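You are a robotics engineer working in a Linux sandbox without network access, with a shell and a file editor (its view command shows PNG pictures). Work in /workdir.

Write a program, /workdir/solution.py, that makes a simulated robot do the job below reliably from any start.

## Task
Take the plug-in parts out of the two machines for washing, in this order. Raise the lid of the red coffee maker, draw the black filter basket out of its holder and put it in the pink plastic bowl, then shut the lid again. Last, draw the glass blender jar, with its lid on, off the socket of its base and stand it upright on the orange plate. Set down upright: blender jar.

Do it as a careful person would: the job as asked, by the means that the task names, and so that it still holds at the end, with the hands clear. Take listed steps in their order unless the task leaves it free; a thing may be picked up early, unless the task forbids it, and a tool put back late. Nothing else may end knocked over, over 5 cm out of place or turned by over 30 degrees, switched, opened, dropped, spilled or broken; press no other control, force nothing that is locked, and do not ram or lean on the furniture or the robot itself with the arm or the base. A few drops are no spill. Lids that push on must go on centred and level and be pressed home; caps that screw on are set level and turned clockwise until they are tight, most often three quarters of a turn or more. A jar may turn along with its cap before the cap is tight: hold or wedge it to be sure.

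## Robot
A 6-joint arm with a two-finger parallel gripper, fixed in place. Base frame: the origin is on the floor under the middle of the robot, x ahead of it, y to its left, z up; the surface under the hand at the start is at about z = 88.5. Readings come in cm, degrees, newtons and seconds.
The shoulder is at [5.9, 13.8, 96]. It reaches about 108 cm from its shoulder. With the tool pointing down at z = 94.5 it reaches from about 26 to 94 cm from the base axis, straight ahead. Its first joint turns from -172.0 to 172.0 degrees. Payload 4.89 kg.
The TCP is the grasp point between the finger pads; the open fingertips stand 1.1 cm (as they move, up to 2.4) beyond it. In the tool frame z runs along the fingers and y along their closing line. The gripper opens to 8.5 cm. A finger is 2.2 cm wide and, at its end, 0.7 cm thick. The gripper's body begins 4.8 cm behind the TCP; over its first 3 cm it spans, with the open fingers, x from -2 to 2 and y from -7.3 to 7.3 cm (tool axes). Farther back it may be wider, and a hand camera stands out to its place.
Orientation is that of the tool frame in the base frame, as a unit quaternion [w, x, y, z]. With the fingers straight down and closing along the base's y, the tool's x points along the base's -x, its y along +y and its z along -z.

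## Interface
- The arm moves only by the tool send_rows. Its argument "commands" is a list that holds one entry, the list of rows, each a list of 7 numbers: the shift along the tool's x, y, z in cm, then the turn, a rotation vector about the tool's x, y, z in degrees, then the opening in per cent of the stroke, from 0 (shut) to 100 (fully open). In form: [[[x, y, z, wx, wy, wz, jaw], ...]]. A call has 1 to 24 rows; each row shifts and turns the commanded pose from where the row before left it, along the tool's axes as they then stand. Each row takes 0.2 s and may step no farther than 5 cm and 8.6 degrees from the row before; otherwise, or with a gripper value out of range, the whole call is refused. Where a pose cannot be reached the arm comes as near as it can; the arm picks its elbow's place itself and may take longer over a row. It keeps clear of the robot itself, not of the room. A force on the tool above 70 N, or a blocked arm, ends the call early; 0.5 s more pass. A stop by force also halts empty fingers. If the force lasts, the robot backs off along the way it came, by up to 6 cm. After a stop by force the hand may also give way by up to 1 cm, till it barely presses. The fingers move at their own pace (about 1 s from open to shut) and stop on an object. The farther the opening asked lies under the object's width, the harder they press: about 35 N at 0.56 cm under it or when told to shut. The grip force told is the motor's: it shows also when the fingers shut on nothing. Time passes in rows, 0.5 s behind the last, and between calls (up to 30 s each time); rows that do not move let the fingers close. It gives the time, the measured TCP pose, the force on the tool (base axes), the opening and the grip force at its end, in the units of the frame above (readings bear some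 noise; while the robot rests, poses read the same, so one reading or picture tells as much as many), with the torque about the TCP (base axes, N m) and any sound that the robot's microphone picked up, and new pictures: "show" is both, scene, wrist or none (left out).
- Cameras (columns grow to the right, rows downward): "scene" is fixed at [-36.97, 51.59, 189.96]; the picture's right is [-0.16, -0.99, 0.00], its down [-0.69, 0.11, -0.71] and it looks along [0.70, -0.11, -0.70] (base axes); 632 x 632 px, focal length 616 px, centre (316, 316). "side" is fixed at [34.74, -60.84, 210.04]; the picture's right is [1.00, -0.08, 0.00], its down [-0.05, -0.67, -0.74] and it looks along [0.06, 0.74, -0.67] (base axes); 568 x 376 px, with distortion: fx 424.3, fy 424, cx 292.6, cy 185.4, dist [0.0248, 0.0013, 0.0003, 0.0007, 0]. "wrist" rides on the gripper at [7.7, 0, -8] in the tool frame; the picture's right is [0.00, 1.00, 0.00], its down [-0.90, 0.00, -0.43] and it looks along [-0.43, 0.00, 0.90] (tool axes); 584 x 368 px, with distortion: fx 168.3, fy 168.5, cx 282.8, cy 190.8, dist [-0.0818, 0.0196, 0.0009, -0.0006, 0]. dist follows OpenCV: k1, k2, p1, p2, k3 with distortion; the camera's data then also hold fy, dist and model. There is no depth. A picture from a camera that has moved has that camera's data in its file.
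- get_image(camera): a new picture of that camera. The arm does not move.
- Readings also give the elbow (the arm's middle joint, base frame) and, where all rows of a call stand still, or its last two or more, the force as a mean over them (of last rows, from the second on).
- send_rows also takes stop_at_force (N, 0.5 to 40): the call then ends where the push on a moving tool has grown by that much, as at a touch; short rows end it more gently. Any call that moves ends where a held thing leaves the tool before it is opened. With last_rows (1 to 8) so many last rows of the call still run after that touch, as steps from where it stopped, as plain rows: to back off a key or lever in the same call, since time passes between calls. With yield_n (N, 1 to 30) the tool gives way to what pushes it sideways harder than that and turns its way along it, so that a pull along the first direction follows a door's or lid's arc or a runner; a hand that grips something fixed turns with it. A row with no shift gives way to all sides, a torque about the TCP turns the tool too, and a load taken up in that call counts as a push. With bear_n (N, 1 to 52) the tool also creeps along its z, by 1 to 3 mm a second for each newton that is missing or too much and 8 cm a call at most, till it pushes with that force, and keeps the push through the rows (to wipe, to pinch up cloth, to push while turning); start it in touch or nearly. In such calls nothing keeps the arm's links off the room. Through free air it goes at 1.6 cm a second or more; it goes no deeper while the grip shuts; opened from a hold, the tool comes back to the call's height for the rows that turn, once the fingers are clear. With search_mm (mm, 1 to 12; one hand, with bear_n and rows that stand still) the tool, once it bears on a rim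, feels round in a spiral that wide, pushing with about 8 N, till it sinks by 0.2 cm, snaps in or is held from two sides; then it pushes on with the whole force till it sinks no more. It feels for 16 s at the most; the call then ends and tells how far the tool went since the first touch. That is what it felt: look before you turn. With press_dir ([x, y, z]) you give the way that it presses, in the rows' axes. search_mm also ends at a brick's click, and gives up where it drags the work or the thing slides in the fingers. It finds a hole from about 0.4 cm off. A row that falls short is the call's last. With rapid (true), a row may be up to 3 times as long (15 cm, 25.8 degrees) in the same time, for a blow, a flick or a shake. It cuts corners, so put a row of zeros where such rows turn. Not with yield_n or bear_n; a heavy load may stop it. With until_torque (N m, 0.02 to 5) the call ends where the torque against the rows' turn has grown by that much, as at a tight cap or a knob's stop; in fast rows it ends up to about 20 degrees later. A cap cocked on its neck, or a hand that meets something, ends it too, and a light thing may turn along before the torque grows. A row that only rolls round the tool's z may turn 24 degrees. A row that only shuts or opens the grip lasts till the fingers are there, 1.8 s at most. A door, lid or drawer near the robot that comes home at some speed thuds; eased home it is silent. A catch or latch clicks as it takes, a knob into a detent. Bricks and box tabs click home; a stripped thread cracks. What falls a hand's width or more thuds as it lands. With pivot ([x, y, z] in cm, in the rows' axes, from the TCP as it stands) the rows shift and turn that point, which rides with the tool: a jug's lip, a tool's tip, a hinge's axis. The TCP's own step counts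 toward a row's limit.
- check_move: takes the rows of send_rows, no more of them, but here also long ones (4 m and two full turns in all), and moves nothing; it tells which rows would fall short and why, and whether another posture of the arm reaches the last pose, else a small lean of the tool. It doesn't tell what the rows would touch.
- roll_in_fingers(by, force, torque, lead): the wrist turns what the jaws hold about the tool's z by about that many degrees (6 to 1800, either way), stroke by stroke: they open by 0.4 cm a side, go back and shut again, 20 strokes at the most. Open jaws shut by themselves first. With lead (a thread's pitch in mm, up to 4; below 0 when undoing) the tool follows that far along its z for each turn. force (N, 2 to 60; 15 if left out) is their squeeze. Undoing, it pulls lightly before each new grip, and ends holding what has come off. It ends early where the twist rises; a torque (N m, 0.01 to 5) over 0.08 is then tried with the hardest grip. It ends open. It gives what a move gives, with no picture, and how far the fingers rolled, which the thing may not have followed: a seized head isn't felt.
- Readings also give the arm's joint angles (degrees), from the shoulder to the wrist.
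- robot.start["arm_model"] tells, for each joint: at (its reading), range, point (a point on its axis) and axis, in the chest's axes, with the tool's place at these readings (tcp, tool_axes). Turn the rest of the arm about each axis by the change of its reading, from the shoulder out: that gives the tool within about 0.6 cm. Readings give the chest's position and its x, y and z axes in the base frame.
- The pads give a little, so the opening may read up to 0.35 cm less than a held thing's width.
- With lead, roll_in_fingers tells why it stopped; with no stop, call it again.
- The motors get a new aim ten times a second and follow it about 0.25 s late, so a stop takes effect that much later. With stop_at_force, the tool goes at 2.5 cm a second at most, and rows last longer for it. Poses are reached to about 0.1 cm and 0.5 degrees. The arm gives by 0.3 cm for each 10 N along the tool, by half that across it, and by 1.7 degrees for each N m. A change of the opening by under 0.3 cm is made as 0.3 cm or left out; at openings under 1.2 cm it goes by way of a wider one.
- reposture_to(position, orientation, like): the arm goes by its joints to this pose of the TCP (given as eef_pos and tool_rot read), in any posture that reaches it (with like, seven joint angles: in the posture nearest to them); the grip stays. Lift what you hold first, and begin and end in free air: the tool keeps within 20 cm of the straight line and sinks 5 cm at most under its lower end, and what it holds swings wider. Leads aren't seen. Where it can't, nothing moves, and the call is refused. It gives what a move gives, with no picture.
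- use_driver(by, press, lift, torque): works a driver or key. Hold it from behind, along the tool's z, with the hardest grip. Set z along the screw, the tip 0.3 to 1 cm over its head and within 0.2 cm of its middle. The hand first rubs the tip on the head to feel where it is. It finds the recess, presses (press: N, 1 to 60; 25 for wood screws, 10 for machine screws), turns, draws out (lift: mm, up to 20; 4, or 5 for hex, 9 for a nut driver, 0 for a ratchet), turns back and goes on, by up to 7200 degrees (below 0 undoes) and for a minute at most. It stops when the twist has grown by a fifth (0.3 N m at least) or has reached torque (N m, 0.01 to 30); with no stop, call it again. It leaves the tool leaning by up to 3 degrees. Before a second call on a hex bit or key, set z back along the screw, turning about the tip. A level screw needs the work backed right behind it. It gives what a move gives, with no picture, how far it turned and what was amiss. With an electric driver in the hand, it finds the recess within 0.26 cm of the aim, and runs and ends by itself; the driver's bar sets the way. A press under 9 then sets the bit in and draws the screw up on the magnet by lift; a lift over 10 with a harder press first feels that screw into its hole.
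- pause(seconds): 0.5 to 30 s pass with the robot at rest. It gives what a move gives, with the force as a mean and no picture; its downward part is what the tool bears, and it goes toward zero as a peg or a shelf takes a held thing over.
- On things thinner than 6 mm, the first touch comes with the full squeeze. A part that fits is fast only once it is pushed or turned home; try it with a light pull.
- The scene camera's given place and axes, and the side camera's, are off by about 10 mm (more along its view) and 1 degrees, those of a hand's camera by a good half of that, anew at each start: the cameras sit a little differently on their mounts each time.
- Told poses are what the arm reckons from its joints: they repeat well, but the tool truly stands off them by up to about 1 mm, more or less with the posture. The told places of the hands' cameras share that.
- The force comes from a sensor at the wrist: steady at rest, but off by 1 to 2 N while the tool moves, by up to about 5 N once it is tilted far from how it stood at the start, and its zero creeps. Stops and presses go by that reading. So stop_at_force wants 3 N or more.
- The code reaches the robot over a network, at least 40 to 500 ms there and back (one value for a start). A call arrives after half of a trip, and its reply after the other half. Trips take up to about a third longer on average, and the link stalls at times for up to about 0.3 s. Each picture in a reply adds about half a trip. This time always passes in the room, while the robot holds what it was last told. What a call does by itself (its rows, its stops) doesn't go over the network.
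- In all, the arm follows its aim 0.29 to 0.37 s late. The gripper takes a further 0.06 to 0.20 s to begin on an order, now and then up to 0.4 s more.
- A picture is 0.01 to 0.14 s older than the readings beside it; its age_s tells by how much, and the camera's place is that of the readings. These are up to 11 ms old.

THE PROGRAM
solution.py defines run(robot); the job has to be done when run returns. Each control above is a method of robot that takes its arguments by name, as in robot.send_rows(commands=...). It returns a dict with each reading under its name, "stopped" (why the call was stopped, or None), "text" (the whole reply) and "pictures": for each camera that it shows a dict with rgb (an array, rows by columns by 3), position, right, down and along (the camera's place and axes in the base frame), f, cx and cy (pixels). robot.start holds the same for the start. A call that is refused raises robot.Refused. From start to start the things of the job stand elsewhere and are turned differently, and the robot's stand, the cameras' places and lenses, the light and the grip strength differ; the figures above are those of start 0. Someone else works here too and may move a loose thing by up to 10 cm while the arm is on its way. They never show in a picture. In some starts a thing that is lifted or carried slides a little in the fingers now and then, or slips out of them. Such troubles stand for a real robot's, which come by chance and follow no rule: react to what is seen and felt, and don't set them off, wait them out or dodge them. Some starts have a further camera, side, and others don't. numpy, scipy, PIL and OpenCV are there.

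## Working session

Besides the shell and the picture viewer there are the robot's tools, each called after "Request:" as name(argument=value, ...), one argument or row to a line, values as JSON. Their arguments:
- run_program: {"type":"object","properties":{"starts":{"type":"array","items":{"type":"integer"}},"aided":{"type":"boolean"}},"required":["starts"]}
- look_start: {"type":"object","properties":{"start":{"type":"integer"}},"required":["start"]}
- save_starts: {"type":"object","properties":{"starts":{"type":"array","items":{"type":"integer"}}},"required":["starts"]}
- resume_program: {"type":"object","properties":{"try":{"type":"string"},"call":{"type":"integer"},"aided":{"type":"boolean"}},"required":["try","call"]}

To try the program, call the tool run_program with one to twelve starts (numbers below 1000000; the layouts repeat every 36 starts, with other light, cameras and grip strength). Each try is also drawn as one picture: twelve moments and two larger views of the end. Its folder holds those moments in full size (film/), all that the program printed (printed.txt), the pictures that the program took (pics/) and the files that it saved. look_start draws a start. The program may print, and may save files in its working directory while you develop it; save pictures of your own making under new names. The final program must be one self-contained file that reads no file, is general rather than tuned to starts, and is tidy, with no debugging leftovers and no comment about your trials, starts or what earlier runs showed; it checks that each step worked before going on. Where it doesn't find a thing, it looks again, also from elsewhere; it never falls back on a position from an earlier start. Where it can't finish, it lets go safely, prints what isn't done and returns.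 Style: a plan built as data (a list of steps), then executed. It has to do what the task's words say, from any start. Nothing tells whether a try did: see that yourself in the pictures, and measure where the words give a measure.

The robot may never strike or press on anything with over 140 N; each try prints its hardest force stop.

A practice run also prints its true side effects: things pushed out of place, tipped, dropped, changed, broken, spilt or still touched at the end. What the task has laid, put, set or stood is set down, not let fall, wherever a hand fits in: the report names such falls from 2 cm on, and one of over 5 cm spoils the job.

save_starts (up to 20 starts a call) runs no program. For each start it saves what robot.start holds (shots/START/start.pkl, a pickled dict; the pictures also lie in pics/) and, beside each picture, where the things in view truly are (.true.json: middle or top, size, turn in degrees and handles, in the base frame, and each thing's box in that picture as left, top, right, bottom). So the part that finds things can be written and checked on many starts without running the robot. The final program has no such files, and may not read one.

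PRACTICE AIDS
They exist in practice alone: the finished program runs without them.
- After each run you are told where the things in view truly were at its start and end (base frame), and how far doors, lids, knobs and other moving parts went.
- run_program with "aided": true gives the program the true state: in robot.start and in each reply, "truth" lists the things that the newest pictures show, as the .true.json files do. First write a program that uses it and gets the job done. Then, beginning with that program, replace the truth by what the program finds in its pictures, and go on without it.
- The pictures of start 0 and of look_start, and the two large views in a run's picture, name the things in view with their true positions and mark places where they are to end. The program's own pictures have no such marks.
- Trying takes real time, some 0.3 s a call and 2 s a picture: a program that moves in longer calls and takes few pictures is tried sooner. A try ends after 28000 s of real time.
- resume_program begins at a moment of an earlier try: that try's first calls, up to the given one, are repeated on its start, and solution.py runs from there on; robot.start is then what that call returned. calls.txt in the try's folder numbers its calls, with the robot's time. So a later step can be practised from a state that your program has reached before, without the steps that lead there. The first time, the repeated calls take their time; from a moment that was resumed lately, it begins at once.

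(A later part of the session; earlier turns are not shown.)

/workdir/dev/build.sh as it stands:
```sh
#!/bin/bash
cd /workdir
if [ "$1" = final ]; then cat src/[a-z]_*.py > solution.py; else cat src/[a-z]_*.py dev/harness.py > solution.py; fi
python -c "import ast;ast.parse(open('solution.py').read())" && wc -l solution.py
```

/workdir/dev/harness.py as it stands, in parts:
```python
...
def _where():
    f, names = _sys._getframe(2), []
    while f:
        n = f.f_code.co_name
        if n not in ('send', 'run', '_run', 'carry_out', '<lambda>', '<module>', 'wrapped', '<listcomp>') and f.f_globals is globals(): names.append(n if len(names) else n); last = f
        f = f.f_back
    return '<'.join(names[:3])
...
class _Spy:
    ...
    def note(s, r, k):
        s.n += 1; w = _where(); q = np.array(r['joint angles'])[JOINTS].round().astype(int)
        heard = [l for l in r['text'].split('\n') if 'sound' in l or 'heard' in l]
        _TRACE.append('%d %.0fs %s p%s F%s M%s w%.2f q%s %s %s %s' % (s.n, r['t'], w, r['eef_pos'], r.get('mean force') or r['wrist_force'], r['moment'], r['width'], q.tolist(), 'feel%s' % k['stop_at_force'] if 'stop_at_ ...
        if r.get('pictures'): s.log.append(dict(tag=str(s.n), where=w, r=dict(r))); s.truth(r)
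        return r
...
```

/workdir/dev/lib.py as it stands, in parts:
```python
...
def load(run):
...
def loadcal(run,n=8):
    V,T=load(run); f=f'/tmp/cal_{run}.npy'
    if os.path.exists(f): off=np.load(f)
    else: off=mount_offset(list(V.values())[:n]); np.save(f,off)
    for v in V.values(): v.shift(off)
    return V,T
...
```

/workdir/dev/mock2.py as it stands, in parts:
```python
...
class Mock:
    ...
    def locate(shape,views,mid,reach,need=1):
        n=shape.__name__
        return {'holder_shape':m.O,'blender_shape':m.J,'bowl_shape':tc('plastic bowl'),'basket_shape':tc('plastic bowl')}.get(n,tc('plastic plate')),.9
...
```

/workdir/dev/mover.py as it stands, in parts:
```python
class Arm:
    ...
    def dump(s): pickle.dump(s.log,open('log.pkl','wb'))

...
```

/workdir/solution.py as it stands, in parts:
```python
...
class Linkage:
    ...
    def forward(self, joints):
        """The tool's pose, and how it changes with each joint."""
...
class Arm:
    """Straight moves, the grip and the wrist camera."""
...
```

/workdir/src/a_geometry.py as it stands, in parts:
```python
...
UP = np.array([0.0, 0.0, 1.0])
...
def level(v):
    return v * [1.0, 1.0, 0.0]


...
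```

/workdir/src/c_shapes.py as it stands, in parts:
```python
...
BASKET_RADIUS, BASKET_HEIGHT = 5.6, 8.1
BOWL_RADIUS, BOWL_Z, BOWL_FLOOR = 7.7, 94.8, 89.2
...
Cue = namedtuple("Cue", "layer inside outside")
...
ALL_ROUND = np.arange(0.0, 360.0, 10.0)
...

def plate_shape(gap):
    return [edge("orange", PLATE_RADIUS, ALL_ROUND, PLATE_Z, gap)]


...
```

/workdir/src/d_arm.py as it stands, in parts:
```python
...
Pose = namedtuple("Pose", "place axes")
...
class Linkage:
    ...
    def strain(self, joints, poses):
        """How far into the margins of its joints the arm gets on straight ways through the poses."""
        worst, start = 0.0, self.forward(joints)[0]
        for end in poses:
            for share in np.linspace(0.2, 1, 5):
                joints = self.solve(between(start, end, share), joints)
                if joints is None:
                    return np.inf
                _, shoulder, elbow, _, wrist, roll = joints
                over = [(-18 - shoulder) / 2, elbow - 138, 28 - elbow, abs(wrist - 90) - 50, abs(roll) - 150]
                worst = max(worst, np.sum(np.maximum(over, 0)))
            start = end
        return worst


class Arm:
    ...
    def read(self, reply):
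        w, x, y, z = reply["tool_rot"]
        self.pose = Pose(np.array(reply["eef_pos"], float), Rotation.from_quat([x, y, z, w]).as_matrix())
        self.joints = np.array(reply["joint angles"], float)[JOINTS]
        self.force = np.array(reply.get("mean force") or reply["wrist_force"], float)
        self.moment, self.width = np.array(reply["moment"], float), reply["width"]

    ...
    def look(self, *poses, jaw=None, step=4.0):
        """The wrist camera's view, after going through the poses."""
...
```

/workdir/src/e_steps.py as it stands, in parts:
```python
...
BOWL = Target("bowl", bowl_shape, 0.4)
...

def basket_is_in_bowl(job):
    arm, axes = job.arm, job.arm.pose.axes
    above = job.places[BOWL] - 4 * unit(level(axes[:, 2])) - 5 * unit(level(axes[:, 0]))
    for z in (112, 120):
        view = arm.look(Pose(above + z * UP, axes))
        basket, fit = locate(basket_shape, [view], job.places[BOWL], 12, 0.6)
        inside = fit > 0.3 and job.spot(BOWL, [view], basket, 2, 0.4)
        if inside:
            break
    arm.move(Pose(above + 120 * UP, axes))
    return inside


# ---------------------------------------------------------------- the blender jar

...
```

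```bash
cd /workdir; ls runs; cat dev/x5.py; cat runs/010*/printed.txt | head -40; cat runs/009_start20/trace.txt | tail -50 | cut -c1-200
```

```text
002_start1
004_start1
005_start1
006_start1
007_start0
007_start10
007_start15
007_start9
008_start0
009_start0
009_start10
009_start20
009_start3
010_start20

def run(robot):
    arm = Arm(robot); arm.jaw = 30
    axes = arm.pose.axes
    above = np.array([19.05,-50.05,0]) - 4 * unit(level(axes[:, 2])) - 5 * unit(level(axes[:, 0]))
    print(arm.pose.place, above)
    send = robot.send_rows
    class R:
        def send_rows(s, **k):
            print(np.round(k['commands'][0],2).tolist()); print(robot.check_move(commands=k['commands'])['text'])
            r = send(**k); print(r['text'][:200],'...',r['text'][-400:], r['stopped']); return r
    arm.robot = R()
    for i in range(2):
        try: arm.move(Pose(above + 112 * UP, axes))
        except Trouble as t: print(t)
[ 17.16 -48.61 102.88] [ 12.74753517 -51.48910406   0.        ]
[[-1.64, 1.07, -2.92, 0.0, 0.0, 0.0, 30.0], [-1.64, 1.07, -2.92, 0.0, 0.0, 0.0, 30.0], [-1.64, 1.07, -2.92, 0.0, 0.0, 0.0, 30.0]]
would fall short: row 1, 2, 3 (row 1: the arm would meet the robot's body; short by 1.6 cm and 0.0 degrees; no clear posture reaches the last pose from here; it does with the tool turned by [9.0, 12.0, 0.0] degrees about the base axes)
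t: 97.5
eef_pos: [16.34, -49.16, 104.56]
tool_rot: [0.232, 0.872, 0.415, 0.117]
wrist_force: [0.9, -1.1, -0.2]
moment: [0.11, 0.02, 0.0]
width: 2.59
finger_force: 0.0
joint angles: [-107.7, -9.2, 0.0, ...  2.59
finger_force: 0.0
joint angles: [-107.7, -9.2, 0.0, 120.7, 122.9, 61.9, 24.1]
elbow: [8.71, 6.2, 137.99]
out of reach, approached as far as the arm can: row 1 (row 1: the arm would meet the robot's body; short by 1.6 cm and 0.0 degrees)
joints allow a turn about the tool's z of: [150.0, -200.0]
chest position: [0.01, 0.0, 96.01]
chest axes: [[1.0, 0.0, 0.0], [0.0, 1.0, 0.0], [0.0, 0.0, 1.0]] None
the arm fell short of its goal
[[-1.33, 0.87, -2.38, 0.0, 0.0, 0.0, 30.0], [-1.33, 0.87, -2.38, 0.0, 0.0, 0.0, 30.0], [-1.33, 0.87, -2.38, 0.0, 0.0, 0.0, 30.0]]
would fall short: row 1, 2, 3 (row 1: the arm would meet the robot's body; short by 2.9 cm and 0.0 degrees; no clear posture reaches the last pose from here; it does with the tool turned by [9.0, 12.0, 0.0] degrees about the base axes)
t: 98.6
eef_pos: [16.35, -49.17, 104.54]
tool_rot: [0.232, 0.872, 0.415, 0.117]
wrist_force: [1.2, -1.2, -0.1]
moment: [0.11, 0.08, -0.01]
width: 2.59
finger_force: 0.0
joint angles: [-107.7, -9.1, 0. ...  2.59
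finger_force: 0.0
joint angles: [-107.7, -9.1, 0.0, 120.8, 122.9, 61.9, 24.2]
elbow: [8.71, 6.2, 137.99]
out of reach, approached as far as the arm can: row 1 (row 1: the arm would meet the robot's body; short by 2.9 cm and 0.0 degrees)
joints allow a turn about the tool's z of: [150.0, -200.0]
chest position: [0.01, 0.0, 96.01]
chest axes: [[1.0, 0.0, 0.0], [0.0, 1.0, 0.0], [0.0, 0.0, 1.0]] None
the arm fell short of its goal
      = logo_side  (143.81 0.92)
20 40s send_rows<move<look p[33.81 -56.12 125.92] F[1.2 -0.1 0.7] M[0.02 0.07 -0.13] w8.52 q[-92 -4 107 153 47 -30]   
21 41s send_rows<look<measure_coffee_maker p[33.8 -56.11 125.93] F[1.33 -0.05 0.37] M[0.01 0.07 -0.15] w8.52 q[-92 -4 107 153 47 -30]   
      = locate holder_shape ([45.20 -64.35 0.00] 0.90)
      = logo_side  (142.24 0.91)
22 42s send_rows<move<raise_lid p[33.55 -54.79 117.5] F[1.6 0.4 0.7] M[-0.01 0.05 -0.22] w0.00 q[-94 7 125 206 43 -11]   
23 45s send_rows<move<raise_lid p[36.94 -57.45 117.45] F[1.5 0.7 0.4] M[-0.04 0.02 -0.25] w0.00 q[-89 12 119 208 48 -9] feel6  
24 57s send_rows<move<raise_lid p[50.13 -67.71 137.03] F[0.3 0.5 0.1] M[-0.03 0.0 -0.16] w0.00 q[-75 21 76 175 61 -6] feel10  
25 58s send_rows<move<raise_lid p[47.03 -65.29 137.01] F[2.5 0.4 0.4] M[-0.03 0.02 -0.31] w0.00 q[-78 16 82 176 59 -6]   
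26 59s send_rows<move<look p[35.7 -57.01 136.01] F[2.2 0.0 -0.3] M[-0.09 -0.05 -0.23] w8.52 q[-93 0 102 180 39 -10]   
27 60s send_rows<look<see_lid p[35.7 -56.99 136.03] F[2.01 -0.16 -0.08] M[-0.08 -0.06 -0.2] w8.52 q[-93 0 102 179 39 -10]   
      TRUE coffee maker lid [53.6 -71.1 128.0] 79.7
      = lid  (80.53 -0.14 0.49)
28 62s send_rows<move<look p[45.22 -64.39 124.52] F[1.1 -0.5 0.7] M[0.06 0.12 -0.07] w8.52 q[-77 16 72 122 66 -32]   
29 63s send_rows<look<draw_basket p[45.23 -64.39 124.52] F[0.89 -0.85 0.67] M[0.09 0.11 -0.04] w8.52 q[-76 16 72 122 66 -32]   
      = bail_lie  (50.57 0.69)
30 67s send_rows<move<draw_basket p[43.17 -62.78 121.85] F[0.7 -0.9 1.1] M[0.13 0.09 0.0] w2.57 q[-76 17 70 111 72 57]   
31 70s send_rows<move<draw_basket p[44.75 -64.09 118.22] F[0.6 -0.7 0.9] M[0.09 0.1 -0.03] w2.52 q[-75 19 72 116 72 58] feel6  
32 72s send_rows<grip<draw_basket p[44.75 -64.09 118.23] F[0.62 -0.45 1.0] M[0.08 0.12 -0.04] w0.55 q[-75 19 72 116 72 58]   
33 77s send_rows<move<draw_basket p[42.56 -62.28 129.74] F[1.8 -0.4 -0.5] M[0.0 0.09 -0.14] w0.55 q[-81 9 81 134 57 61] feel10  
34 79s send_rows<move<draw_basket p[31.13 -53.47 129.85] F[1.5 -0.7 -0.3] M[0.05 0.09 -0.06] w0.55 q[-95 -9 97 124 48 48]   
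35 82s send_rows<move<look p[13.69 -55.83 118.38] F[0.9 -0.5 -0.2] M[0.07 0.06 -0.03] w0.55 q[-108 -3 95 102 62 24]   
36 82s send_rows<look<find p[13.71 -55.83 118.37] F[0.96 -0.54 -0.07] M[0.08 0.09 -0.02] w0.55 q[-108 -3 95 102 62 24]   
      TRUE filter basket [14.2 -56.1 113.1] -129.0 1
      = locate bowl_shape ([19.19 -50.10 0.00] 0.93)
37 84s send_rows<move<lower_basket p[18.84 -49.8 113.23] F[0.9 -1.4 0.0] M[0.17 0.1 0.04] w0.55 q[-104 -11 109 112 63 28]   
38 85s send_rows<move<look p[18.77 -49.76 107.29] F[0.6 -0.4 0.6] M[0.05 0.1 -0.01] w0.55 q[-104 -9 117 121 62 28]   
39 86s send_rows<look<find p[18.77 -49.75 107.29] F[0.68 -0.38 0.38] M[0.09 0.09 0.0] w0.55 q[-104 -9 117 121 62 28]   
      TRUE filter basket [19.3 -50.1 102.1] -129.0 0
      = locate bowl_shape ([19.06 -50.19 0.00] 0.78)
40 87s send_rows<move<lower_basket p[18.66 -49.93 107.28] F[0.8 -0.6 -0.1] M[0.08 0.09 -0.02] w0.55 q[-104 -9 117 121 63 29]   
41 90s send_rows<move<lower_basket p[18.74 -49.91 101.78] F[0.9 -0.4 0.0] M[0.06 0.1 -0.04] w0.55 q[-104 -6 123 130 63 28] feel4  
42 93s send_rows<move<lower_basket p[18.7 -49.8 99.44] F[0.5 -0.5 1.6] M[0.08 0.07 0.0] w0.55 q[-104 -4 125 134 63 28] feel3 stopped in row 10: the force on the tool changed by as much  
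43 94s send_rows<grip<move_basket p[18.73 -49.85 99.43] F[0.53 -0.52 1.07] M[0.1 0.09 -0.01] w2.59 q[-104 -4 125 134 63 28]   
44 96s send_rows<move<move_basket p[17.14 -48.62 102.88] F[0.9 -0.8 0.0] M[0.08 0.06 -0.04] w2.59 q[-107 -9 123 126 62 25] feel4  
45 98s send_rows<move<look p[16.32 -49.19 104.62] F[1.2 -0.6 -0.1] M[0.05 0.09 -0.05] w2.59 q[-108 -9 121 123 62 24]   
46 102s send_rows<move<look p[45.16 -64.47 124.47] F[0.8 -1.2 0.7] M[0.15 0.07 0.02] w8.52 q[-77 16 72 122 66 -31]   
47 103s send_rows<look<draw_basket p[45.14 -64.46 124.45] F[0.77 -0.86 0.85] M[0.11 0.05 -0.01] w8.52 q[-77 16 72 122 66 -31]   
      TRUE filter basket [19.1 -50.1 94.1] -129.0 2
      TRUE plastic bowl [19.0 -50.0 91.8] -115.0 0
      = bail_lie  (165.26 0.02)
48 104s send_rows<move<draw_basket p[35.74 -57.0 131.12] F[2.1 -0.6 0.1] M[0.0 0.08 -0.16] w8.52 q[-90 -2 95 137 48 -34]   
49 106s send_rows<move<look p[45.17 -64.34 124.5] F[1.0 -0.8 0.0] M[0.03 0.06 -0.02] w8.52 q[-77 16 72 122 66 -32]   
50 107s send_rows<look<draw_basket p[45.17 -64.33 124.47] F[0.92 -0.62 0.2] M[0.02 0.08 -0.04] w8.52 q[-77 16 73 122 66 -32]   
      = bail_lie  (165.00 0.05)
51 108s send_rows<move<draw_basket p[35.73 -57.05 131.05] F[1.8 -0.7 0.4] M[0.03 0.1 -0.1] w8.52 q[-90 -2 94 136 48 -34]   
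52 110s send_rows<move<look p[45.18 -64.38 124.54] F[0.8 -0.6 0.4] M[0.05 0.08 -0.04] w8.52 q[-77 16 72 122 66 -32]   
53 111s send_rows<look<draw_basket p[45.2 -64.38 124.55] F[0.98 -0.73 0.41] M[0.06 0.14 -0.05] w8.52 q[-77 16 72 122 66 -32]   
      = bail_lie  (171.00 -0.02)
54 112s send_rows<move<draw_basket p[35.73 -56.93 130.95] F[1.8 -0.3 0.2] M[-0.01 0.09 -0.18] w8.52 q[-90 -3 95 137 48 -34]   
```

```bash
cd /workdir; cat dev/lib.py dev/sh.py dev/mock2.py; python - <<'E'
import pickle
s=pickle.load(open('shots/20/start.pkl','rb'))
print(s['arm_model']); print(s['text'][:1500])
E
```

```text
import glob,pickle,sys,time,os
_src=''.join(open(f).read() for f in sorted(glob.glob('/workdir/src/[a-z]_*.py')))
exec(compile(_src,'src','exec'))
np.set_printoptions(precision=2,suppress=True,linewidth=160)
def load(run):
    L=pickle.load(open(glob.glob(f'/workdir/runs/*{run}')[0]+'/log.pkl','rb'))
    V={}; T={}
    for e in L:
        if 'wrist' in e['r']['pictures']:
            v=View(e['r']['pictures']['wrist']); v.r=e['r']; v.T={t['name']:t for t in e['r'].get('truth') or []}
            tag=e['tag']
            while tag in V: tag+="'"
            V[tag]=v
            for k,t in v.T.items(): T.setdefault(k,t)
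    return V,T
def loadcal(run,n=8):
    V,T=load(run); f=f'/tmp/cal_{run}.npy'
    if os.path.exists(f): off=np.load(f)
    else: off=mount_offset(list(V.values())[:n]); np.save(f,off)
    for v in V.values(): v.shift(off)
    return V,T
RUNS=['007_start0','007_start9','007_start10','007_start15']
def up(im): return np.ascontiguousarray(im[::-1,::-1])
def tile(ims,cols,path='/workdir/dev/m1.png'):
    ims=[im if im.ndim==3 else np.dstack([im]*3) for im in ims]
    h=max(i.shape[0] for i in ims)+2; w=max(i.shape[1] for i in ims)+2
    M=np.zeros((h*((len(ims)+cols-1)//cols),w*cols,3),np.uint8)
    for k,im in enumerate(ims): M[k//cols*h:k//cols*h+im.shape[0],k%cols*w:k%cols*w+im.shape[1]]=im
    cv2.imwrite(path,M[...,::-1])
def rgbat(v,P):
    uv=v.project(P).astype(np.float32); im=cv2.remap(v.rgb,uv[...,0],uv[...,1],cv2.INTER_CUBIC)
    return (255*(im/255.)**.7).astype(np.uint8)
import sys
from lib import *
# usage: sh.py cols width run:tag,tag run:tag
cols,W=int(sys.argv[1]),int(sys.argv[2]); ims=[]
for spec in sys.argv[3:]:
    run,tags=spec.split(':'); L=pickle.load(open(glob.glob(f'/workdir/runs/*{run}')[0]+'/log.pkl','rb'))
    for t in tags.split(','):
        for e in L:
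            if t==e['tag'] or (not t.isdigit() and t in e.get('where','')):
                for cam,p in e['r']['pictures'].items():
                    im=(255*(p['rgb']/255.)**.7).astype(np.uint8); im=up(im) if cam=='wrist' else im
                    im=cv2.resize(im,(W,int(W*im.shape[0]/im.shape[1])),interpolation=cv2.INTER_AREA if W<im.shape[1] else cv2.INTER_CUBIC)
                    cv2.putText(im,run.split('start')[-1]+':'+e['tag'],(3,14),0,.5,(255,255,0),1); ims.append(im)
tile(ims,cols)
import lib,sys,json,glob,pickle,io,contextlib,numpy as np
from lib import *
from geo import layouts,hand
np.set_printoptions(precision=1,suppress=True,linewidth=170)
class FakeView:
    def __init__(s,*a): pass
    def shift(s,o): pass
class Mock:
    class Refused(Exception): pass
    def __init__(s,l,move=(0,0)):
        s.l=l; s.start=l['d']; s.k=Linkage(l['d']); s.q=s.k.zero.copy(); s.pose=s.k.tool; s.w=8.5; s.rec=[]; s.held=None; s.lid=8.8; s.down=0; s.n=0
        s.O=l['O']; s.J=l['W'](6.5,49,0); s.bar=s.J+9.4*heading(l['yaw']+108); s.cm=CoffeeMaker(s.O,l['yaw']+6); s.t=0
    def send_rows(s,commands,stop_at_force=None,show=None):
        stop=None; s.n+=1; f=sys._getframe(1); names=[]
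        while f: names.append(f.f_code.co_name); f=f.f_back
        who=[n for n in names if n not in('send','move','look','grip','weigh','find','<listcomp>')][0]
        for r in commands[0]:
            assert np.linalg.norm(r[:3])<=5 and np.linalg.norm(r[3:6])<=8.6
            p=s.pose.place+s.pose.axes@r[:3]; R=s.pose.axes@Rotation.from_rotvec(r[3:6],degrees=True).as_matrix(); s.pose=Pose(p,R); s.t+=.2
            s.w=r[6]*.085
            if r[6]>0: s.held=None
            elif np.linalg.norm(p-s.O-118*UP)<1.5 and s.lid>70: s.held='b'
            elif np.linalg.norm(p-s.bar-119*UP)<1.5: s.held='j'; s.z0=getattr(s,'z0',p[2])
            if s.held: s.w={'b':.57,'j':1.58}[s.held]
            if who=='raise_lid': s.lid=79.5
            if who=='pull_lid_forward': s.lid=43
            q=s.k.solve(s.pose,s.q); ok=q is not None
            dq=np.abs(q-s.q).max() if ok else 0; s.q=q if ok else s.q
            z=R[:,2]; top=max(p[2]-29.8*z[2]+3.9*np.hypot(*z[:2]),p[2]-24.2*z[2]+4)
            P=s.l['L'](hand(max(s.w/2,.0))@R.T+p); cyl=lambda x,y,r,h:np.hypot(np.maximum(np.hypot(P[:,0]-x,P[:,1]-y)-r,0),np.maximum(P[:,2]-h,0)).min()
            Q=(P-[-4.5,61.5,114.3])@turn(UP,38); mw=np.min(np.linalg.norm(np.c_[np.maximum(-Q[:,0],0),np.maximum(-Q[:,1],0),np.maximum(Q[:,2],0)],axis=1))
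            s.rec.append((who,[ok,dq,*s.q,top,cyl(0,0,9,122.5 if s.lid>1 else 119.5),cyl(6.5,49,6.5,128.5),cyl(4,24.7,6,109),mw]))
            if stop_at_force and r[:3]@R[2]<0:
                if who=='shut_lid' and (p+R@[1.1,0,2.4])[2]<119.2: stop='force'; s.lid=0
                if s.held=='b' and p[2]<99.3: stop='force'
                if s.held=='j' and p[2]<107.4: stop='force'; s.down=1
            if stop: break
        x,y,z,w=Rotation.from_matrix(s.pose.axes).as_quat(); q=s.q
        return {'eef_pos':s.pose.place.tolist(),'tool_rot':[w,x,y,z],'wrist_force':[0,0,9*s.down],'moment':[.8*(s.held=='j' and s.pose.place[2]>s.z0+1),0,0],'width':s.w,'joint angles':[q[0],q[1],0,*q[2:]],'stopped':stop,'pictures':{'wrist':None}}
def trial(l,shift=np.zeros(3)):
    m=Mock(l); tc=lambda n:level(np.array(l['th'][n]['centre']))+turn(UP,l['yaw'])@shift
    def locate(shape,views,mid,reach,need=1):
        n=shape.__name__
        return {'holder_shape':m.O,'blender_shape':m.J,'bowl_shape':tc('plastic bowl'),'basket_shape':tc('plastic bowl')}.get(n,tc('plastic plate')),.9
    lib.locate=locate; lib.View=FakeView; lib.mount_offset=lambda v:np.zeros(6); lib.logo_side=lambda v,a:(l['yaw']+186,1); lib.handle_side=lambda v,a:(l['yaw']+108,1)
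    lib.bail_lie=lambda v,a:((l['yaw']+96)%180,1); lib.bar_fit=lambda v,b:1-np.linalg.norm(b-m.bar,axis=1)
    lib.CoffeeMaker.raised_lid=lambda s,v:(m.lid,0,1. if m.lid>25 else 0)
    out=io.StringIO()
    with contextlib.redirect_stdout(out): lib.run(m)
    return m,[x for x in out.getvalue().split('\n') if x and not x.startswith('Done')]
if __name__=='__main__':
    Ls=layouts(); A={}; sh=np.array([*map(float,sys.argv[1:3]),0.]) if len(sys.argv)>2 else np.zeros(3)
    for l in Ls:
        m,msg=trial(l,sh); bad=sorted({w for w,r in m.rec if not r[0]})
        if msg or bad: print(l['s'],bad,msg[:3])
        for w,r in m.rec: A.setdefault(w,[]).append(r+[l['s']])
    print('calls',m.n,'t',m.t); print('%22s'%'','dq, q1 q2 q3 q4 q5 q6 ranges, top, clear cm/blender/moka/microwave')
    for w,r in A.items():
        r=np.array(r,float); print('%22s'%w,'%3.0f'%r[:,1].max(),' '.join('%4.0f..%-4.0f'%(r[:,i].min(),r[:,i].max()) for i in range(2,8)),'%.1f'%r[:,8].max(),r[:,9:13].min(0))
{'at': [8.51, -1.33, 0.0, 78.66, 77.28, 89.95, 8.53], 'range': [[-170.0, 170.0], [-95.0, 112.0], [0.0, 0.0], [2.0, 164.0], [-66.0, 273.0], [-170.0, 170.0], [-175.0, 175.0]], 'point': [[6.0, 0.0, 0.0], [3.96, 13.65, 0.0], [3.96, 13.65, 0.0], [4.92, 0.55, 42.49], [42.74, 6.21, 51.09], [40.86, 18.77, 51.09], [50.74, 20.26, 41.08]], 'axis': [[0.0, 0.0, 1.0], [-0.148, 0.989, 0.0], [0.0, 0.0, 0.0], [-0.148, 0.989, 0.0], [0.148, -0.989, 0.0], [-0.989, -0.148, 0.0008], [-0.001, 0.0007, -1.0]], 'slides': [False, False, False, False, False, False, False], 'tcp': [50.73, 20.27, 26.87], 'tool_axes': [[-1.0, 0.0002, 0.001], [0.0002, 1.0, 0.0007], [-0.001, 0.0007, -1.0]]}
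t: 0.0
eef_pos: [50.73, 20.27, 122.88]
tool_rot: [-0.001, 0.0, 1.0, 0.0]
wrist_force: [0.0, 0.0, 0.0]
moment: [0.0, 0.0, 0.0]
width: 8.52
finger_force: 0.1
joint angles: [8.5, -1.3, 0.0, 78.7, 77.3, 90.0, 8.5]
elbow: [4.91, 0.49, 138.51]
chest position: [0.01, 0.0, 96.01]
chest axes: [[1.0, 0.0, 0.0], [0.0, 1.0, 0.0], [0.0, 0.0, 1.0]]
```

```bash
cd /workdir; cat > dev/x6.py <<'E'

def run(robot):
    import pickle
    arm = Arm(robot); k = arm.linkage; rng = np.random.default_rng(0); out = []
    def rows_to(poses):
        rows, here = [], arm.pose
        for b in poses:
            rows.append([*map(float, here.axes.T @ (b.place - here.place)), *map(float, Rotation.from_matrix(here.axes.T @ b.axes).as_rotvec(degrees=True)), 100.0]); here = b
        return [rows]
    for i in range(420):
        q = np.array([rng.uniform(-135, 135), rng.uniform(-25, 15), rng.uniform(85, 135), rng.uniform(90, 180), rng.uniform(50, 130), rng.uniform(-90, 90)])
        if i % 2: q[0] = rng.uniform(-125, -85)
        poses = [k.forward(arm.joints + s * (q - arm.joints))[0] for s in np.linspace(0, 1, 7)[1:]]
        r = robot.check_move(commands=rows_to(poses))
        if i < 2: print({a: b for a, b in r.items()})
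        out.append((q, poses[-1].place, r['text']))
    pickle.dump(out, open('probe.pkl', 'wb'))
E
cat src/[a-z]_*.py dev/x6.py > solution.py
```

```text
(no output)
```

Request:
run_program(
  starts=[20],
)

```text
start 20: the program ran to its end; ended at 21 s after 420 calls; force stops 0; side effects: none; picture: runs/011_start20/film.png
truly, at the start (base frame, cm): coffee maker lid middle [47.7, -66.3, 120.2], turned to 8.8 degrees (shut 0.0, open 82.0); filter basket middle [45.2, -64.3, 113.0], turned -129.0 degrees; plastic bowl middle [19.0, -50.0, 91.8], turned -114.0 degrees; blender jar middle [85.3, -32.6, 113.8], turned 63.0 degrees; plastic plate middle [56.1, -19.3, 89.5], turned 153.0 degrees; microwave door middle [86.9, 8.3, 102.5], turned to 0.0 degrees (shut 0.0, open 95.0)
truly, at the end (base frame, cm): coffee maker lid middle [47.7, -66.3, 120.2], turned to 8.8 degrees (shut 0.0, open 82.0); filter basket middle [45.2, -64.3, 113.0], turned -129.0 degrees; plastic bowl middle [19.0, -50.0, 91.8], turned -114.0 degrees; blender jar middle [85.3, -32.6, 113.8], turned 63.0 degrees; plastic plate middle [56.1, -19.3, 89.5], turned 153.0 degrees; microwave door middle [86.9, 8.3, 102.5], turned to 0.0 degrees (shut 0.0, open 95.0)
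truly, parts that move: coffee maker lid turns from 0 (shut) to 82 (open) degrees: 8.8 at the start, 8.8 to 8.8 on the way, 8.8 at the end; microwave door turns from 0 (shut) to 95 (open) degrees: 0 at the start, 0 to 0 on the way, 0 at the end
{'stopped': None, 'text': 'every row is in reach', 'every row is in reach': '', 'pictures': {}}
{'stopped': None, 'text': 'every row is in reach', 'every row is in reach': '', 'pictures': {}}
```

```bash
cd /workdir; dev/build.sh; python - <<'E'
import pickle,numpy as np,re,collections
np.set_printoptions(precision=0,suppress=True,linewidth=150)
o=pickle.load(open('runs/011_start20/probe.pkl','rb'))
print(collections.Counter(re.sub(r'[-\d.]+','#',t)[:90] for q,p,t in o))
bad=[(q,p,t) for q,p,t in o if 'body' in t]
for q,p,t in sorted(bad,key=lambda a:a[0][0])[::3]: print(q,p,t[18:40])
import matplotlib; matplotlib.use('Agg'); import matplotlib.pyplot as plt
f,a=plt.subplots(1,3,figsize=(13,4))
for q,p,t in o:
    c='r' if 'body' in t else 'g' if 'every' in t else 'k'
    a[0].plot(q[0],q[1],c+'.'); a[1].plot(p[0],p[1],c+'.'); a[2].plot(q[0],q[2],c+'.')
plt.tight_layout(); plt.savefig('dev/m1.png',dpi=75)
E
```

```text
1034 solution.py
Counter({'every row is in reach': 286, "would fall short: row # (row #: the arm would meet the robot's body; short by # cm and # d": 106, "would fall short: row #, # (row #: the arm would meet the robot's body; short by # cm and ": 20, "would fall short: row #, #, # (row #: the arm would meet the robot's body; short by # cm a": 8})
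[-134.  -12.  135.  114.  116.  -59.] [-13. -24.  94.] row 5, 6 (row 5: the a
[-125.  -10.   95.  153.   50.   51.] [  0. -59. 144.] row 6 (row 6: the arm 
[-124.    5.  107.  178.   84.   61.] [-18. -64. 123.] row 6 (row 6: the arm 
[-124.    7.  102.  140.   54.    9.] [ -5. -66. 114.] row 6 (row 6: the arm 
[-124.  -22.   94.  158.  103.   52.] [-13. -43. 156.] row 5, 6 (row 5: the a
[-123.    6.  109.  139.   73.   -8.] [ -9. -60. 105.] row 6 (row 6: the arm 
[-123.   -5.  117.   91.   61.   57.] [  9. -43. 100.] row 6 (row 6: the arm 
[-122.    2.   95.  142.   98.   83.] [-20. -60. 124.] row 6 (row 6: the arm 
[-122.    3.  121.  178.   65.   72.] [ -4. -62. 111.] row 6 (row 6: the arm 
[-122.  -11.  107.  117.  128.  -24.] [-20. -39. 120.] row 6 (row 6: the arm 
[-121.  -22.  106.  126.   66.   79.] [  2. -51. 129.] row 6 (row 6: the arm 
[-121.  -18.  114.  138.  104.   47.] [-12. -46. 122.] row 6 (row 6: the arm 
[-120.   -3.  113.  128.   72.    3.] [ -2. -54. 106.] row 6 (row 6: the arm 
[-119.  -20.  105.   90.  110.   63.] [ -7. -34. 118.] row 6 (row 6: the arm 
[-119.   -3.   90.  167.   84.   24.] [-10. -62. 146.] row 6 (row 6: the arm 
[-118.   -6.   93.  140.   87.   89.] [-10. -60. 134.] row 6 (row 6: the arm 
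[-118.    4.   89.  175.   81.   23.] [-10. -67. 143.] row 6 (row 6: the arm 
[-118.   10.  132.  114.   51.   -3.] [ 17. -41.  86.] row 6 (row 6: the arm 
[-117.  -22.  123.  111.  119.  -88.] [ -9. -33. 109.] row 6 (row 6: the arm 
[-117.   -8.   99.  138.   76.  -35.] [ -3. -60. 129.] row 6 (row 6: the arm 
[-116.    3.   98.  137.   51.   62.] [  5. -67. 121.] row 6 (row 6: the arm 
[-115.  -16.  116.   98.  117.   52.] [ -7. -34. 108.] row 6 (row 6: the arm 
[-115.   -7.   90.  117.   91.   -1.] [ -6. -56. 128.] row 6 (row 6: the arm 
[-115.   12.   92.   99.  128.   30.] [-18. -49. 108.] row 6 (row 6: the arm 
[-115.  -24.   96.  102.  114.  -63.] [ -7. -38. 133.] row 6 (row 6: the arm 
[-113.  -15.   97.  170.   68.  -68.] [  6. -56. 151.] row 6 (row 6: the arm 
[-113.  -12.  102.  176.   63.  -74.] [  8. -58. 146.] row 6 (row 6: the arm 
[-112.  -16.  130.  160.   86.   85.] [  2. -50. 111.] row 6 (row 6: the arm 
[-110.   -7.  125.   96.   99.   57.] [  4. -31.  94.] row 6 (row 6: the arm 
[-110.  -11.  109.   97.   74.  -19.] [ 11. -45. 109.] row 6 (row 6: the arm 
[-108.  -14.   95.   98.   95.  -52.] [  3. -46. 124.] row 6 (row 6: the arm 
[-102.   -7.   85.   95.  105.   35.] [  3. -50. 127.] row 6 (row 6: the arm 
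[ 45. -23. 106. 151. 122.  80.] [ 37.  32. 142.] row 5, 6 (row 5: the a
[ 59. -23.  94. 119.  87.  13.] [ 16.  46. 140.] row 5, 6 (row 5: the a
[ 91. -18.  92. 111. 119.  48.] [  4.  45. 136.] row 5, 6 (row 5: the a
[ 98. -16. 103. 115.  73.  83.] [-21.  44. 123.] row 5, 6 (row 5: the a
[106. -15.  85. 118.  71. -19.] [-28.  42. 143.] row 5, 6 (row 5: the a
[112. -19.  94. 166.  86.  11.] [-26.  39. 157.] row 5, 6 (row 5: the a
[116. -23. 128. 124. 122. -34.] [-11.  33. 109.] row 4, 5, 6 (row 4: th
[121.   1. 103. 143.  63.  89.] [-46.  39. 118.] row 6 (row 6: the arm 
[125.   1.  97. 138.  60.  39.] [-50.  35. 124.] row 6 (row 6: the arm 
[127. -14. 118. 158.  62.  67.] [-44.  26. 124.] row 5, 6 (row 5: the a
[128.   8. 131. 137.  56.  29.] [-40.  16.  88.] row 6 (row 6: the arm 
[130.   5. 115. 139.  51.  51.] [-50.  22. 104.] row 6 (row 6: the arm 
[134. -11. 111. 147.  51.   7.] [-50.  17. 126.] row 5, 6 (row 5: the aTraceback (most recent call last):
  File "<stdin>", line 7, in <module>
ModuleNotFoundError: No module named 'matplotlib'
```

```bash
cd /workdir; python - <<'E'
import pickle,numpy as np,cv2
o=pickle.load(open('runs/011_start20/probe.pkl','rb'))
im=np.full((260,1120,3),255,np.uint8)
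for x in range(-130,131,10): cv2.line(im,(560+4*x,0),(560+4*x,245),(220,220,220)); cv2.putText(im,str(x),(560+4*x-12,257),0,.33,(0,0,0))
for y in range(-25,16,5): cv2.line(im,(0,90-6*y),(1120,90-6*y),(220,220,220)); cv2.putText(im,str(y),(0,90-6*y),0,.33,(0,0,0))
for q,p,t in o: cv2.circle(im,(int(560+4*q[0]),int(90-6*q[1])),3,(0,0,255) if 'body' in t else (0,150,0),-1)
cv2.imwrite('dev/m1.png',im)
E
```

```text
(no output)
```

View /workdir/dev/m1.png

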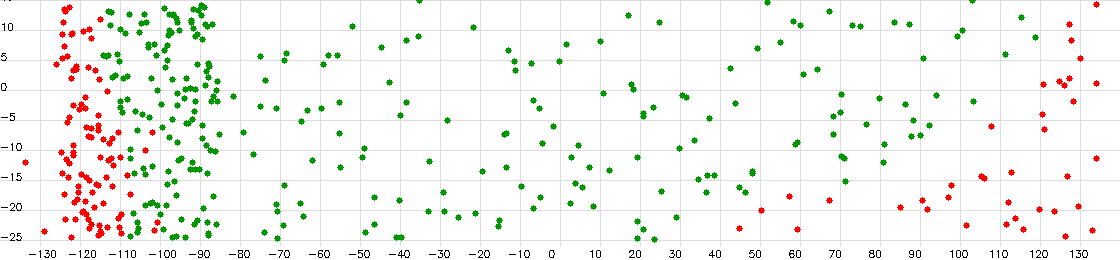

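```bash
cd /workdir/dev; cat > t5.py <<'E'
from lib import *
def ring(gap): return [Cue("pink",(BOWL_RADIUS-min(gap,.45),ALL_ROUND,BOWL_Z),(BOWL_RADIUS+gap,ALL_ROUND,BOWL_Z))]
def gold(gap): return [Cue("gold",(4.8-gap,ALL_ROUND,BOWL_FLOOR+BASKET_HEIGHT),(5.0+gap,ALL_ROUND,BOWL_FLOOR+BASKET_HEIGHT))]
def rim(gap): return [Cue("dark",(5.5,ALL_ROUND,BOWL_FLOOR+BASKET_HEIGHT),(8.2+gap,ALL_ROUND,BOWL_Z))]
for run in ['009_start0','009_start10','009_start3']:
    V,T=loadcal(run); L=pickle.load(open(f'../runs/{run}/log.pkl','rb'))
    b=np.array(T['plastic bowl']['centre'])
    tags=[e['tag'] for e in L if 'basket_is' in e['where']]
    for t in tags:
        v=V[t]; print(run,t,v.place-b,*['%s %s %.2f |'%(s.__name__,p[:2]-b[:2],f) for s in (bowl_shape,ring,basket_shape,gold) for p,f in [locate(s,[v],b+[3,2,0],12,.5)]])
    for t,v in list(V.items())[:5]:
        print('  empty',t,*['%s %s %.2f |'%(s.__name__,p[:2]-b[:2],f) for s in (bowl_shape,ring,basket_shape,gold) for p,f in [locate(s,[v],b+[3,2,0],6,.5)]])
E
python t5.py
```

```text
009_start0 46 [-6.41 -4.48 26.81] bowl_shape [0.08 0.21] 0.18 | ring [0.08 0.21] 0.85 | basket_shape [-0.46  0.02] 0.50 | gold [-0.77  1.29] 0.52 |
009_start0 48 [-6.42 -4.49 34.8 ] bowl_shape [0.01 0.23] 0.29 | ring [0.01 0.23] 0.89 | basket_shape [-0.1  0.5] 0.55 | gold [-0.45  1.49] 0.69 |
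  empty 4 bowl_shape [ -9. -10.] 0.00 | ring [ -9. -10.] 0.00 | basket_shape [ -9. -10.] 0.00 | gold [ -9. -10.] 0.00 |
  empty 6 bowl_shape [ -9. -10.] 0.00 | ring [ -9. -10.] 0.00 | basket_shape [ -9. -10.] 0.00 | gold [ -9. -10.] 0.00 |
  empty 8 bowl_shape [ -9. -10.] 0.00 | ring [ -9. -10.] 0.00 | basket_shape [ -9. -10.] 0.00 | gold [ -9. -10.] 0.00 |
  empty 10 bowl_shape [-0.21 -0.22] 0.39 | ring [-0.21 -0.22] 0.44 | basket_shape [ 1.  -6.7] 0.15 | gold [ 2.11 -6.5 ] 0.10 |
  empty 12 bowl_shape [0.06 0.12] 1.00 | ring [0.06 0.12] 0.99 | basket_shape [8.85 8.31] 0.15 | gold [ 3.6 10.4] 0.12 |
009_start10 46 [-7.62  1.68 27.16] bowl_shape [-8.62 10.23] 0.16 | ring [0.19 0.06] 0.76 | basket_shape [0.13 0.33] 0.36 | gold [0.6  1.16] 0.46 |
009_start10 48 [-7.64  1.55 35.24] bowl_shape [0.11 0.02] 0.32 | ring [0.11 0.02] 0.84 | basket_shape [0.7  0.37] 0.42 | gold [1.05 0.77] 0.51 |
  empty 4 bowl_shape [ -9. -10.] 0.00 | ring [ -9. -10.] 0.00 | basket_shape [ -9. -10.] 0.00 | gold [ -9. -10.] 0.00 |
  empty 6 bowl_shape [ -9. -10.] 0.00 | ring [ -9. -10.] 0.00 | basket_shape [ -9. -10.] 0.00 | gold [ -9. -10.] 0.00 |
  empty 8 bowl_shape [ -9. -10.] 0.00 | ring [ -9. -10.] 0.00 | basket_shape [ -9. -10.] 0.00 | gold [ -9. -10.] 0.00 |
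  empty 10 bowl_shape [0.11 0.24] 1.00 | ring [0.11 0.24] 1.00 | basket_shape [ 9.3  10.82] 0.07 | gold [ 6.36 12.4 ] 0.30 |
  empty 12 bowl_shape [ -9. -10.] 0.00 | ring [ -9. -10.] 0.00 | basket_shape [ -9. -10.] 0.00 | gold [ -9. -10.] 0.00 |
009_start3 46 [-6.09 -3.96 26.26] bowl_shape [0.06 0.24] 0.15 | ring [0.06 0.24] 0.79 | basket_shape [-0.38 -0.13] 0.39 | gold [-0.47  1.33] 0.44 |
009_start3 48 [-6.07 -3.96 34.24] bowl_shape [0.06 0.13] 0.35 | ring [0.06 0.13] 0.85 | basket_shape [-0.34 -0.1 ] 0.33 | gold [0.81 1.25] 0.59 |
  empty 4 bowl_shape [ -9. -10.] 0.00 | ring [ -9. -10.] 0.00 | basket_shape [ -9. -10.] 0.00 | gold [ -9. -10.] 0.00 |
  empty 6 bowl_shape [ -9. -10.] 0.00 | ring [ -9. -10.] 0.00 | basket_shape [ -9. -10.] 0.00 | gold [ -9. -10.] 0.00 |
  empty 8 bowl_shape [ -9. -10.] 0.00 | ring [ -9. -10.] 0.00 | basket_shape [ -9. -10.] 0.00 | gold [ -9. -10.] 0.00 |
  empty 10 bowl_shape [-0.13 -0.16] 0.28 | ring [-0.15 -0.17] 0.39 | basket_shape [ 6.81 -5.6 ] 0.02 | gold [ 7.77 -5.89] 0.12 |
  empty 12 bowl_shape [0.11 0.05] 0.91 | ring [0.11 0.05] 1.00 | basket_shape [11.5  1.8] 0.11 | gold [11.46  2.56] 0.13 |
```

```bash
cd /workdir; python - <<'E'
import re
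def sub(f,a,b):
    s=open(f).read(); assert a in s,(f,a); open(f,'w').write(s.replace(a,b))
sub('src/c_shapes.py','''def plate_shape(gap):''','''def filled_bowl_shape(gap):
    return [Cue("pink", (BOWL_RADIUS - min(gap, 0.45), ALL_ROUND, BOWL_Z), (BOWL_RADIUS + gap, ALL_ROUND, BOWL_Z))]


def plate_shape(gap):''')
sub('src/d_arm.py','''                _, shoulder, elbow, _, wrist, roll = joints
                over = [(-18 - shoulder) / 2, elbow - 138, 28 - elbow, abs(wrist - 90) - 50, abs(roll) - 150]
''','''                waist, shoulder, elbow, _, wrist, roll = joints
                to_body = [-97 - waist, waist - 100 - shoulder, min(waist - 35, -11 - shoulder)]
                over = [(-18 - shoulder) / 2, elbow - 138, 28 - elbow, abs(wrist - 90) - 50, abs(roll) - 150,
                        *np.multiply(to_body, 2)]
''')
s=open('src/e_steps.py').read()
a=s.index('def basket_is_in_bowl'); b=s.index('# ---------------------------------------------------------------- the blender jar')
s=s[:a]+'''def basket_is_in_bowl(job):
    arm, axes = job.arm, job.arm.pose.axes
    above = level(arm.pose.place)
    view = arm.look(Pose(above + 120 * UP, axes))
    bowl, bowl_fit = locate(filled_bowl_shape, [view], job.places[BOWL], 12, 0.5)
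    basket, basket_fit = locate(basket_shape, [view], bowl, 2, 0.5)
    return bowl_fit > 0.4 and basket_fit > 0.2 and np.linalg.norm(basket - bowl) < 3


'''+s[b:]
open('src/e_steps.py','w').write(s)
sub('dev/harness.py',"if n not in ('send', ","if n not in ('send', 'send_rows', ")
sub('dev/harness.py',"if 'sound' in l or 'heard' in l]","if 'sound' in l or 'heard' in l or 'out of reach' in l]")
sub('dev/mock2.py',"            dq=np.abs","            if ok and (q[0]<-104 or (q[0]>42 and q[1]<-15) or q[0]>106+1.3*q[1]+6): s.body=getattr(s,'body',set())|{(who,int(q[0]/3)*3,int(q[1]/3)*3)}\n            dq=np.abs")
sub('dev/mock2.py',"        if msg or bad: print(l['s'],bad,msg[:3])","        if msg or bad or hasattr(m,'body'): print(l['s'],bad,msg[:3],list(getattr(m,'body',[]))[:4])")
sub('dev/mock2.py',"'basket_shape':tc","'filled_bowl_shape':tc('plastic bowl'),'basket_shape':tc")
E
cd dev; python mock2.py
```

```text
0 [] ['find the plate again: the plate is not to be seen', 'find the plate again: the plate is not to be seen', 'Not done: find the plate again; stand the blender jar on the plate'] [('look_at_plate', 48, -21), ('look_at_plate', 45, -21), ('look_at_plate', 54, -18)]
1 [] [] [('jar_is_on_plate', 45, -15), ('jar_is_on_plate', 48, -15)]
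2 [] ['find the plate again: the plate is not to be seen', 'find the plate again: the plate is not to be seen', 'Not done: find the plate again; stand the blender jar on the plate'] [('look_at_plate', 45, -21), ('look_at_plate', 48, -18)]
3 [] ['find the plate again: the plate is not to be seen', 'find the plate again: the plate is not to be seen', 'Not done: find the plate again; stand the blender jar on the plate'] [('look_at_plate', 45, -21), ('look_at_plate', 51, -18)]
8 [] [] [('jar_is_on_plate', 51, -15), ('jar_is_on_plate', 48, -18)]
9 [] [] [('measure_coffee_maker', -102, -9)]
11 [] [] [('jar_is_on_plate', 42, -21), ('jar_is_on_plate', 45, -15), ('jar_is_on_plate', 42, -18)]
16 [] [] [('lower_jar', 54, -15), ('jar_is_on_plate', 66, -18), ('jar_is_on_plate', 66, -15), ('jar_is_on_plate', 66, -21)]
22 [] [] [('jar_is_on_plate', 54, -15)]
23 [] [] [('jar_is_on_plate', 54, -18), ('jar_is_on_plate', 57, -18), ('jar_is_on_plate', 57, -15)]
27 [] [] [('jar_is_on_plate', 45, -15)]
31 [] [] [('jar_is_on_plate', 42, -15), ('jar_is_on_plate', 42, -18)]
33 [] [] [('jar_is_on_plate', 57, -15), ('jar_is_on_plate', 60, -15)]
calls 100 t 89.40000000000073
                       dq, q1 q2 q3 q4 q5 q6 ranges, top, clear cm/blender/moka/microwave
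                survey  16  -79..19    -29..12     47..116    41..152    63..90    -75..17   173.4 [ 8.8 17.1 10.1 27.5]
  measure_coffee_maker  14 -105..41    -29..9      89..115   104..162    40..110   -61..16   150.2 [ 5.4 27.7 22.8 29.7]
             raise_lid  19  -98..27    -10..35     53..130   151..209    38..74    -33..-3   146.0 [ 0.  36.5 22.8 57.2]
               see_lid  13  -99..23    -17..25     70..112   143..187    34..69    -33..-4   147.5 [ 6.2 37.3 28.2 58. ]
           draw_basket  13  -98..26    -14..35     42..106   103..174    36..78    -37..71   151.3 [ 0.  34.4 19.2 53.3]
          lower_basket   9  -98..11    -35..16     73..137    71..155    46..114   -32..141  151.0 [ 7.7 32.2 18.5 40.1]
           move_basket   3  -86..-14   -34..12    105..137    84..155    60..115   -35..143  130.4 [10.1 32.2 17.7 40.1]
     basket_is_in_bowl   7  -86..-15   -35..7      84..132    59..142    60..115   -35..143  147.8 [10.1 34.  19.7 41.4]
              shut_lid  13  -99..23    -30..26     68..120    65..199    38..119   -37..136  150.3 [ 0.  33.3 22.2 44.8]
      pull_lid_forward   8  -94..24     -1..42     42..106   168..191    33..63    -10..-3   146.6 [ 3.9 36.7 27.9 58.4]
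         look_at_plate  12  -95..56    -26..9      92..114    93..177    37..86    -33..-9   150.3 [12.1 27.5 24.3 29.4]
           measure_jar  11  -65..26    -27..19     71..119    98..160    34..109   -46..10   150.4 [18.2 13.3 20.9 20. ]
              draw_jar   8  -24..32      2..52     27..100   131..157   106..118    10..21   148.4 [40.   0.  25.1  4.5]
             lower_jar   4  -23..54    -24..28     78..142   145..194   107..141    11..44   144.4 [22.6 11.9 20.9 12.5]
          leave_handle   5  -18..68    -20..29     97..144   142..196   109..149    11..66   126.6 [22.6 18.7 20.4 12. ]
       jar_is_on_plate  10   -5..68    -28..17     93..137   114..181   112..147    15..66   141.9 [31.6 27.5 27.3 18.8]
```

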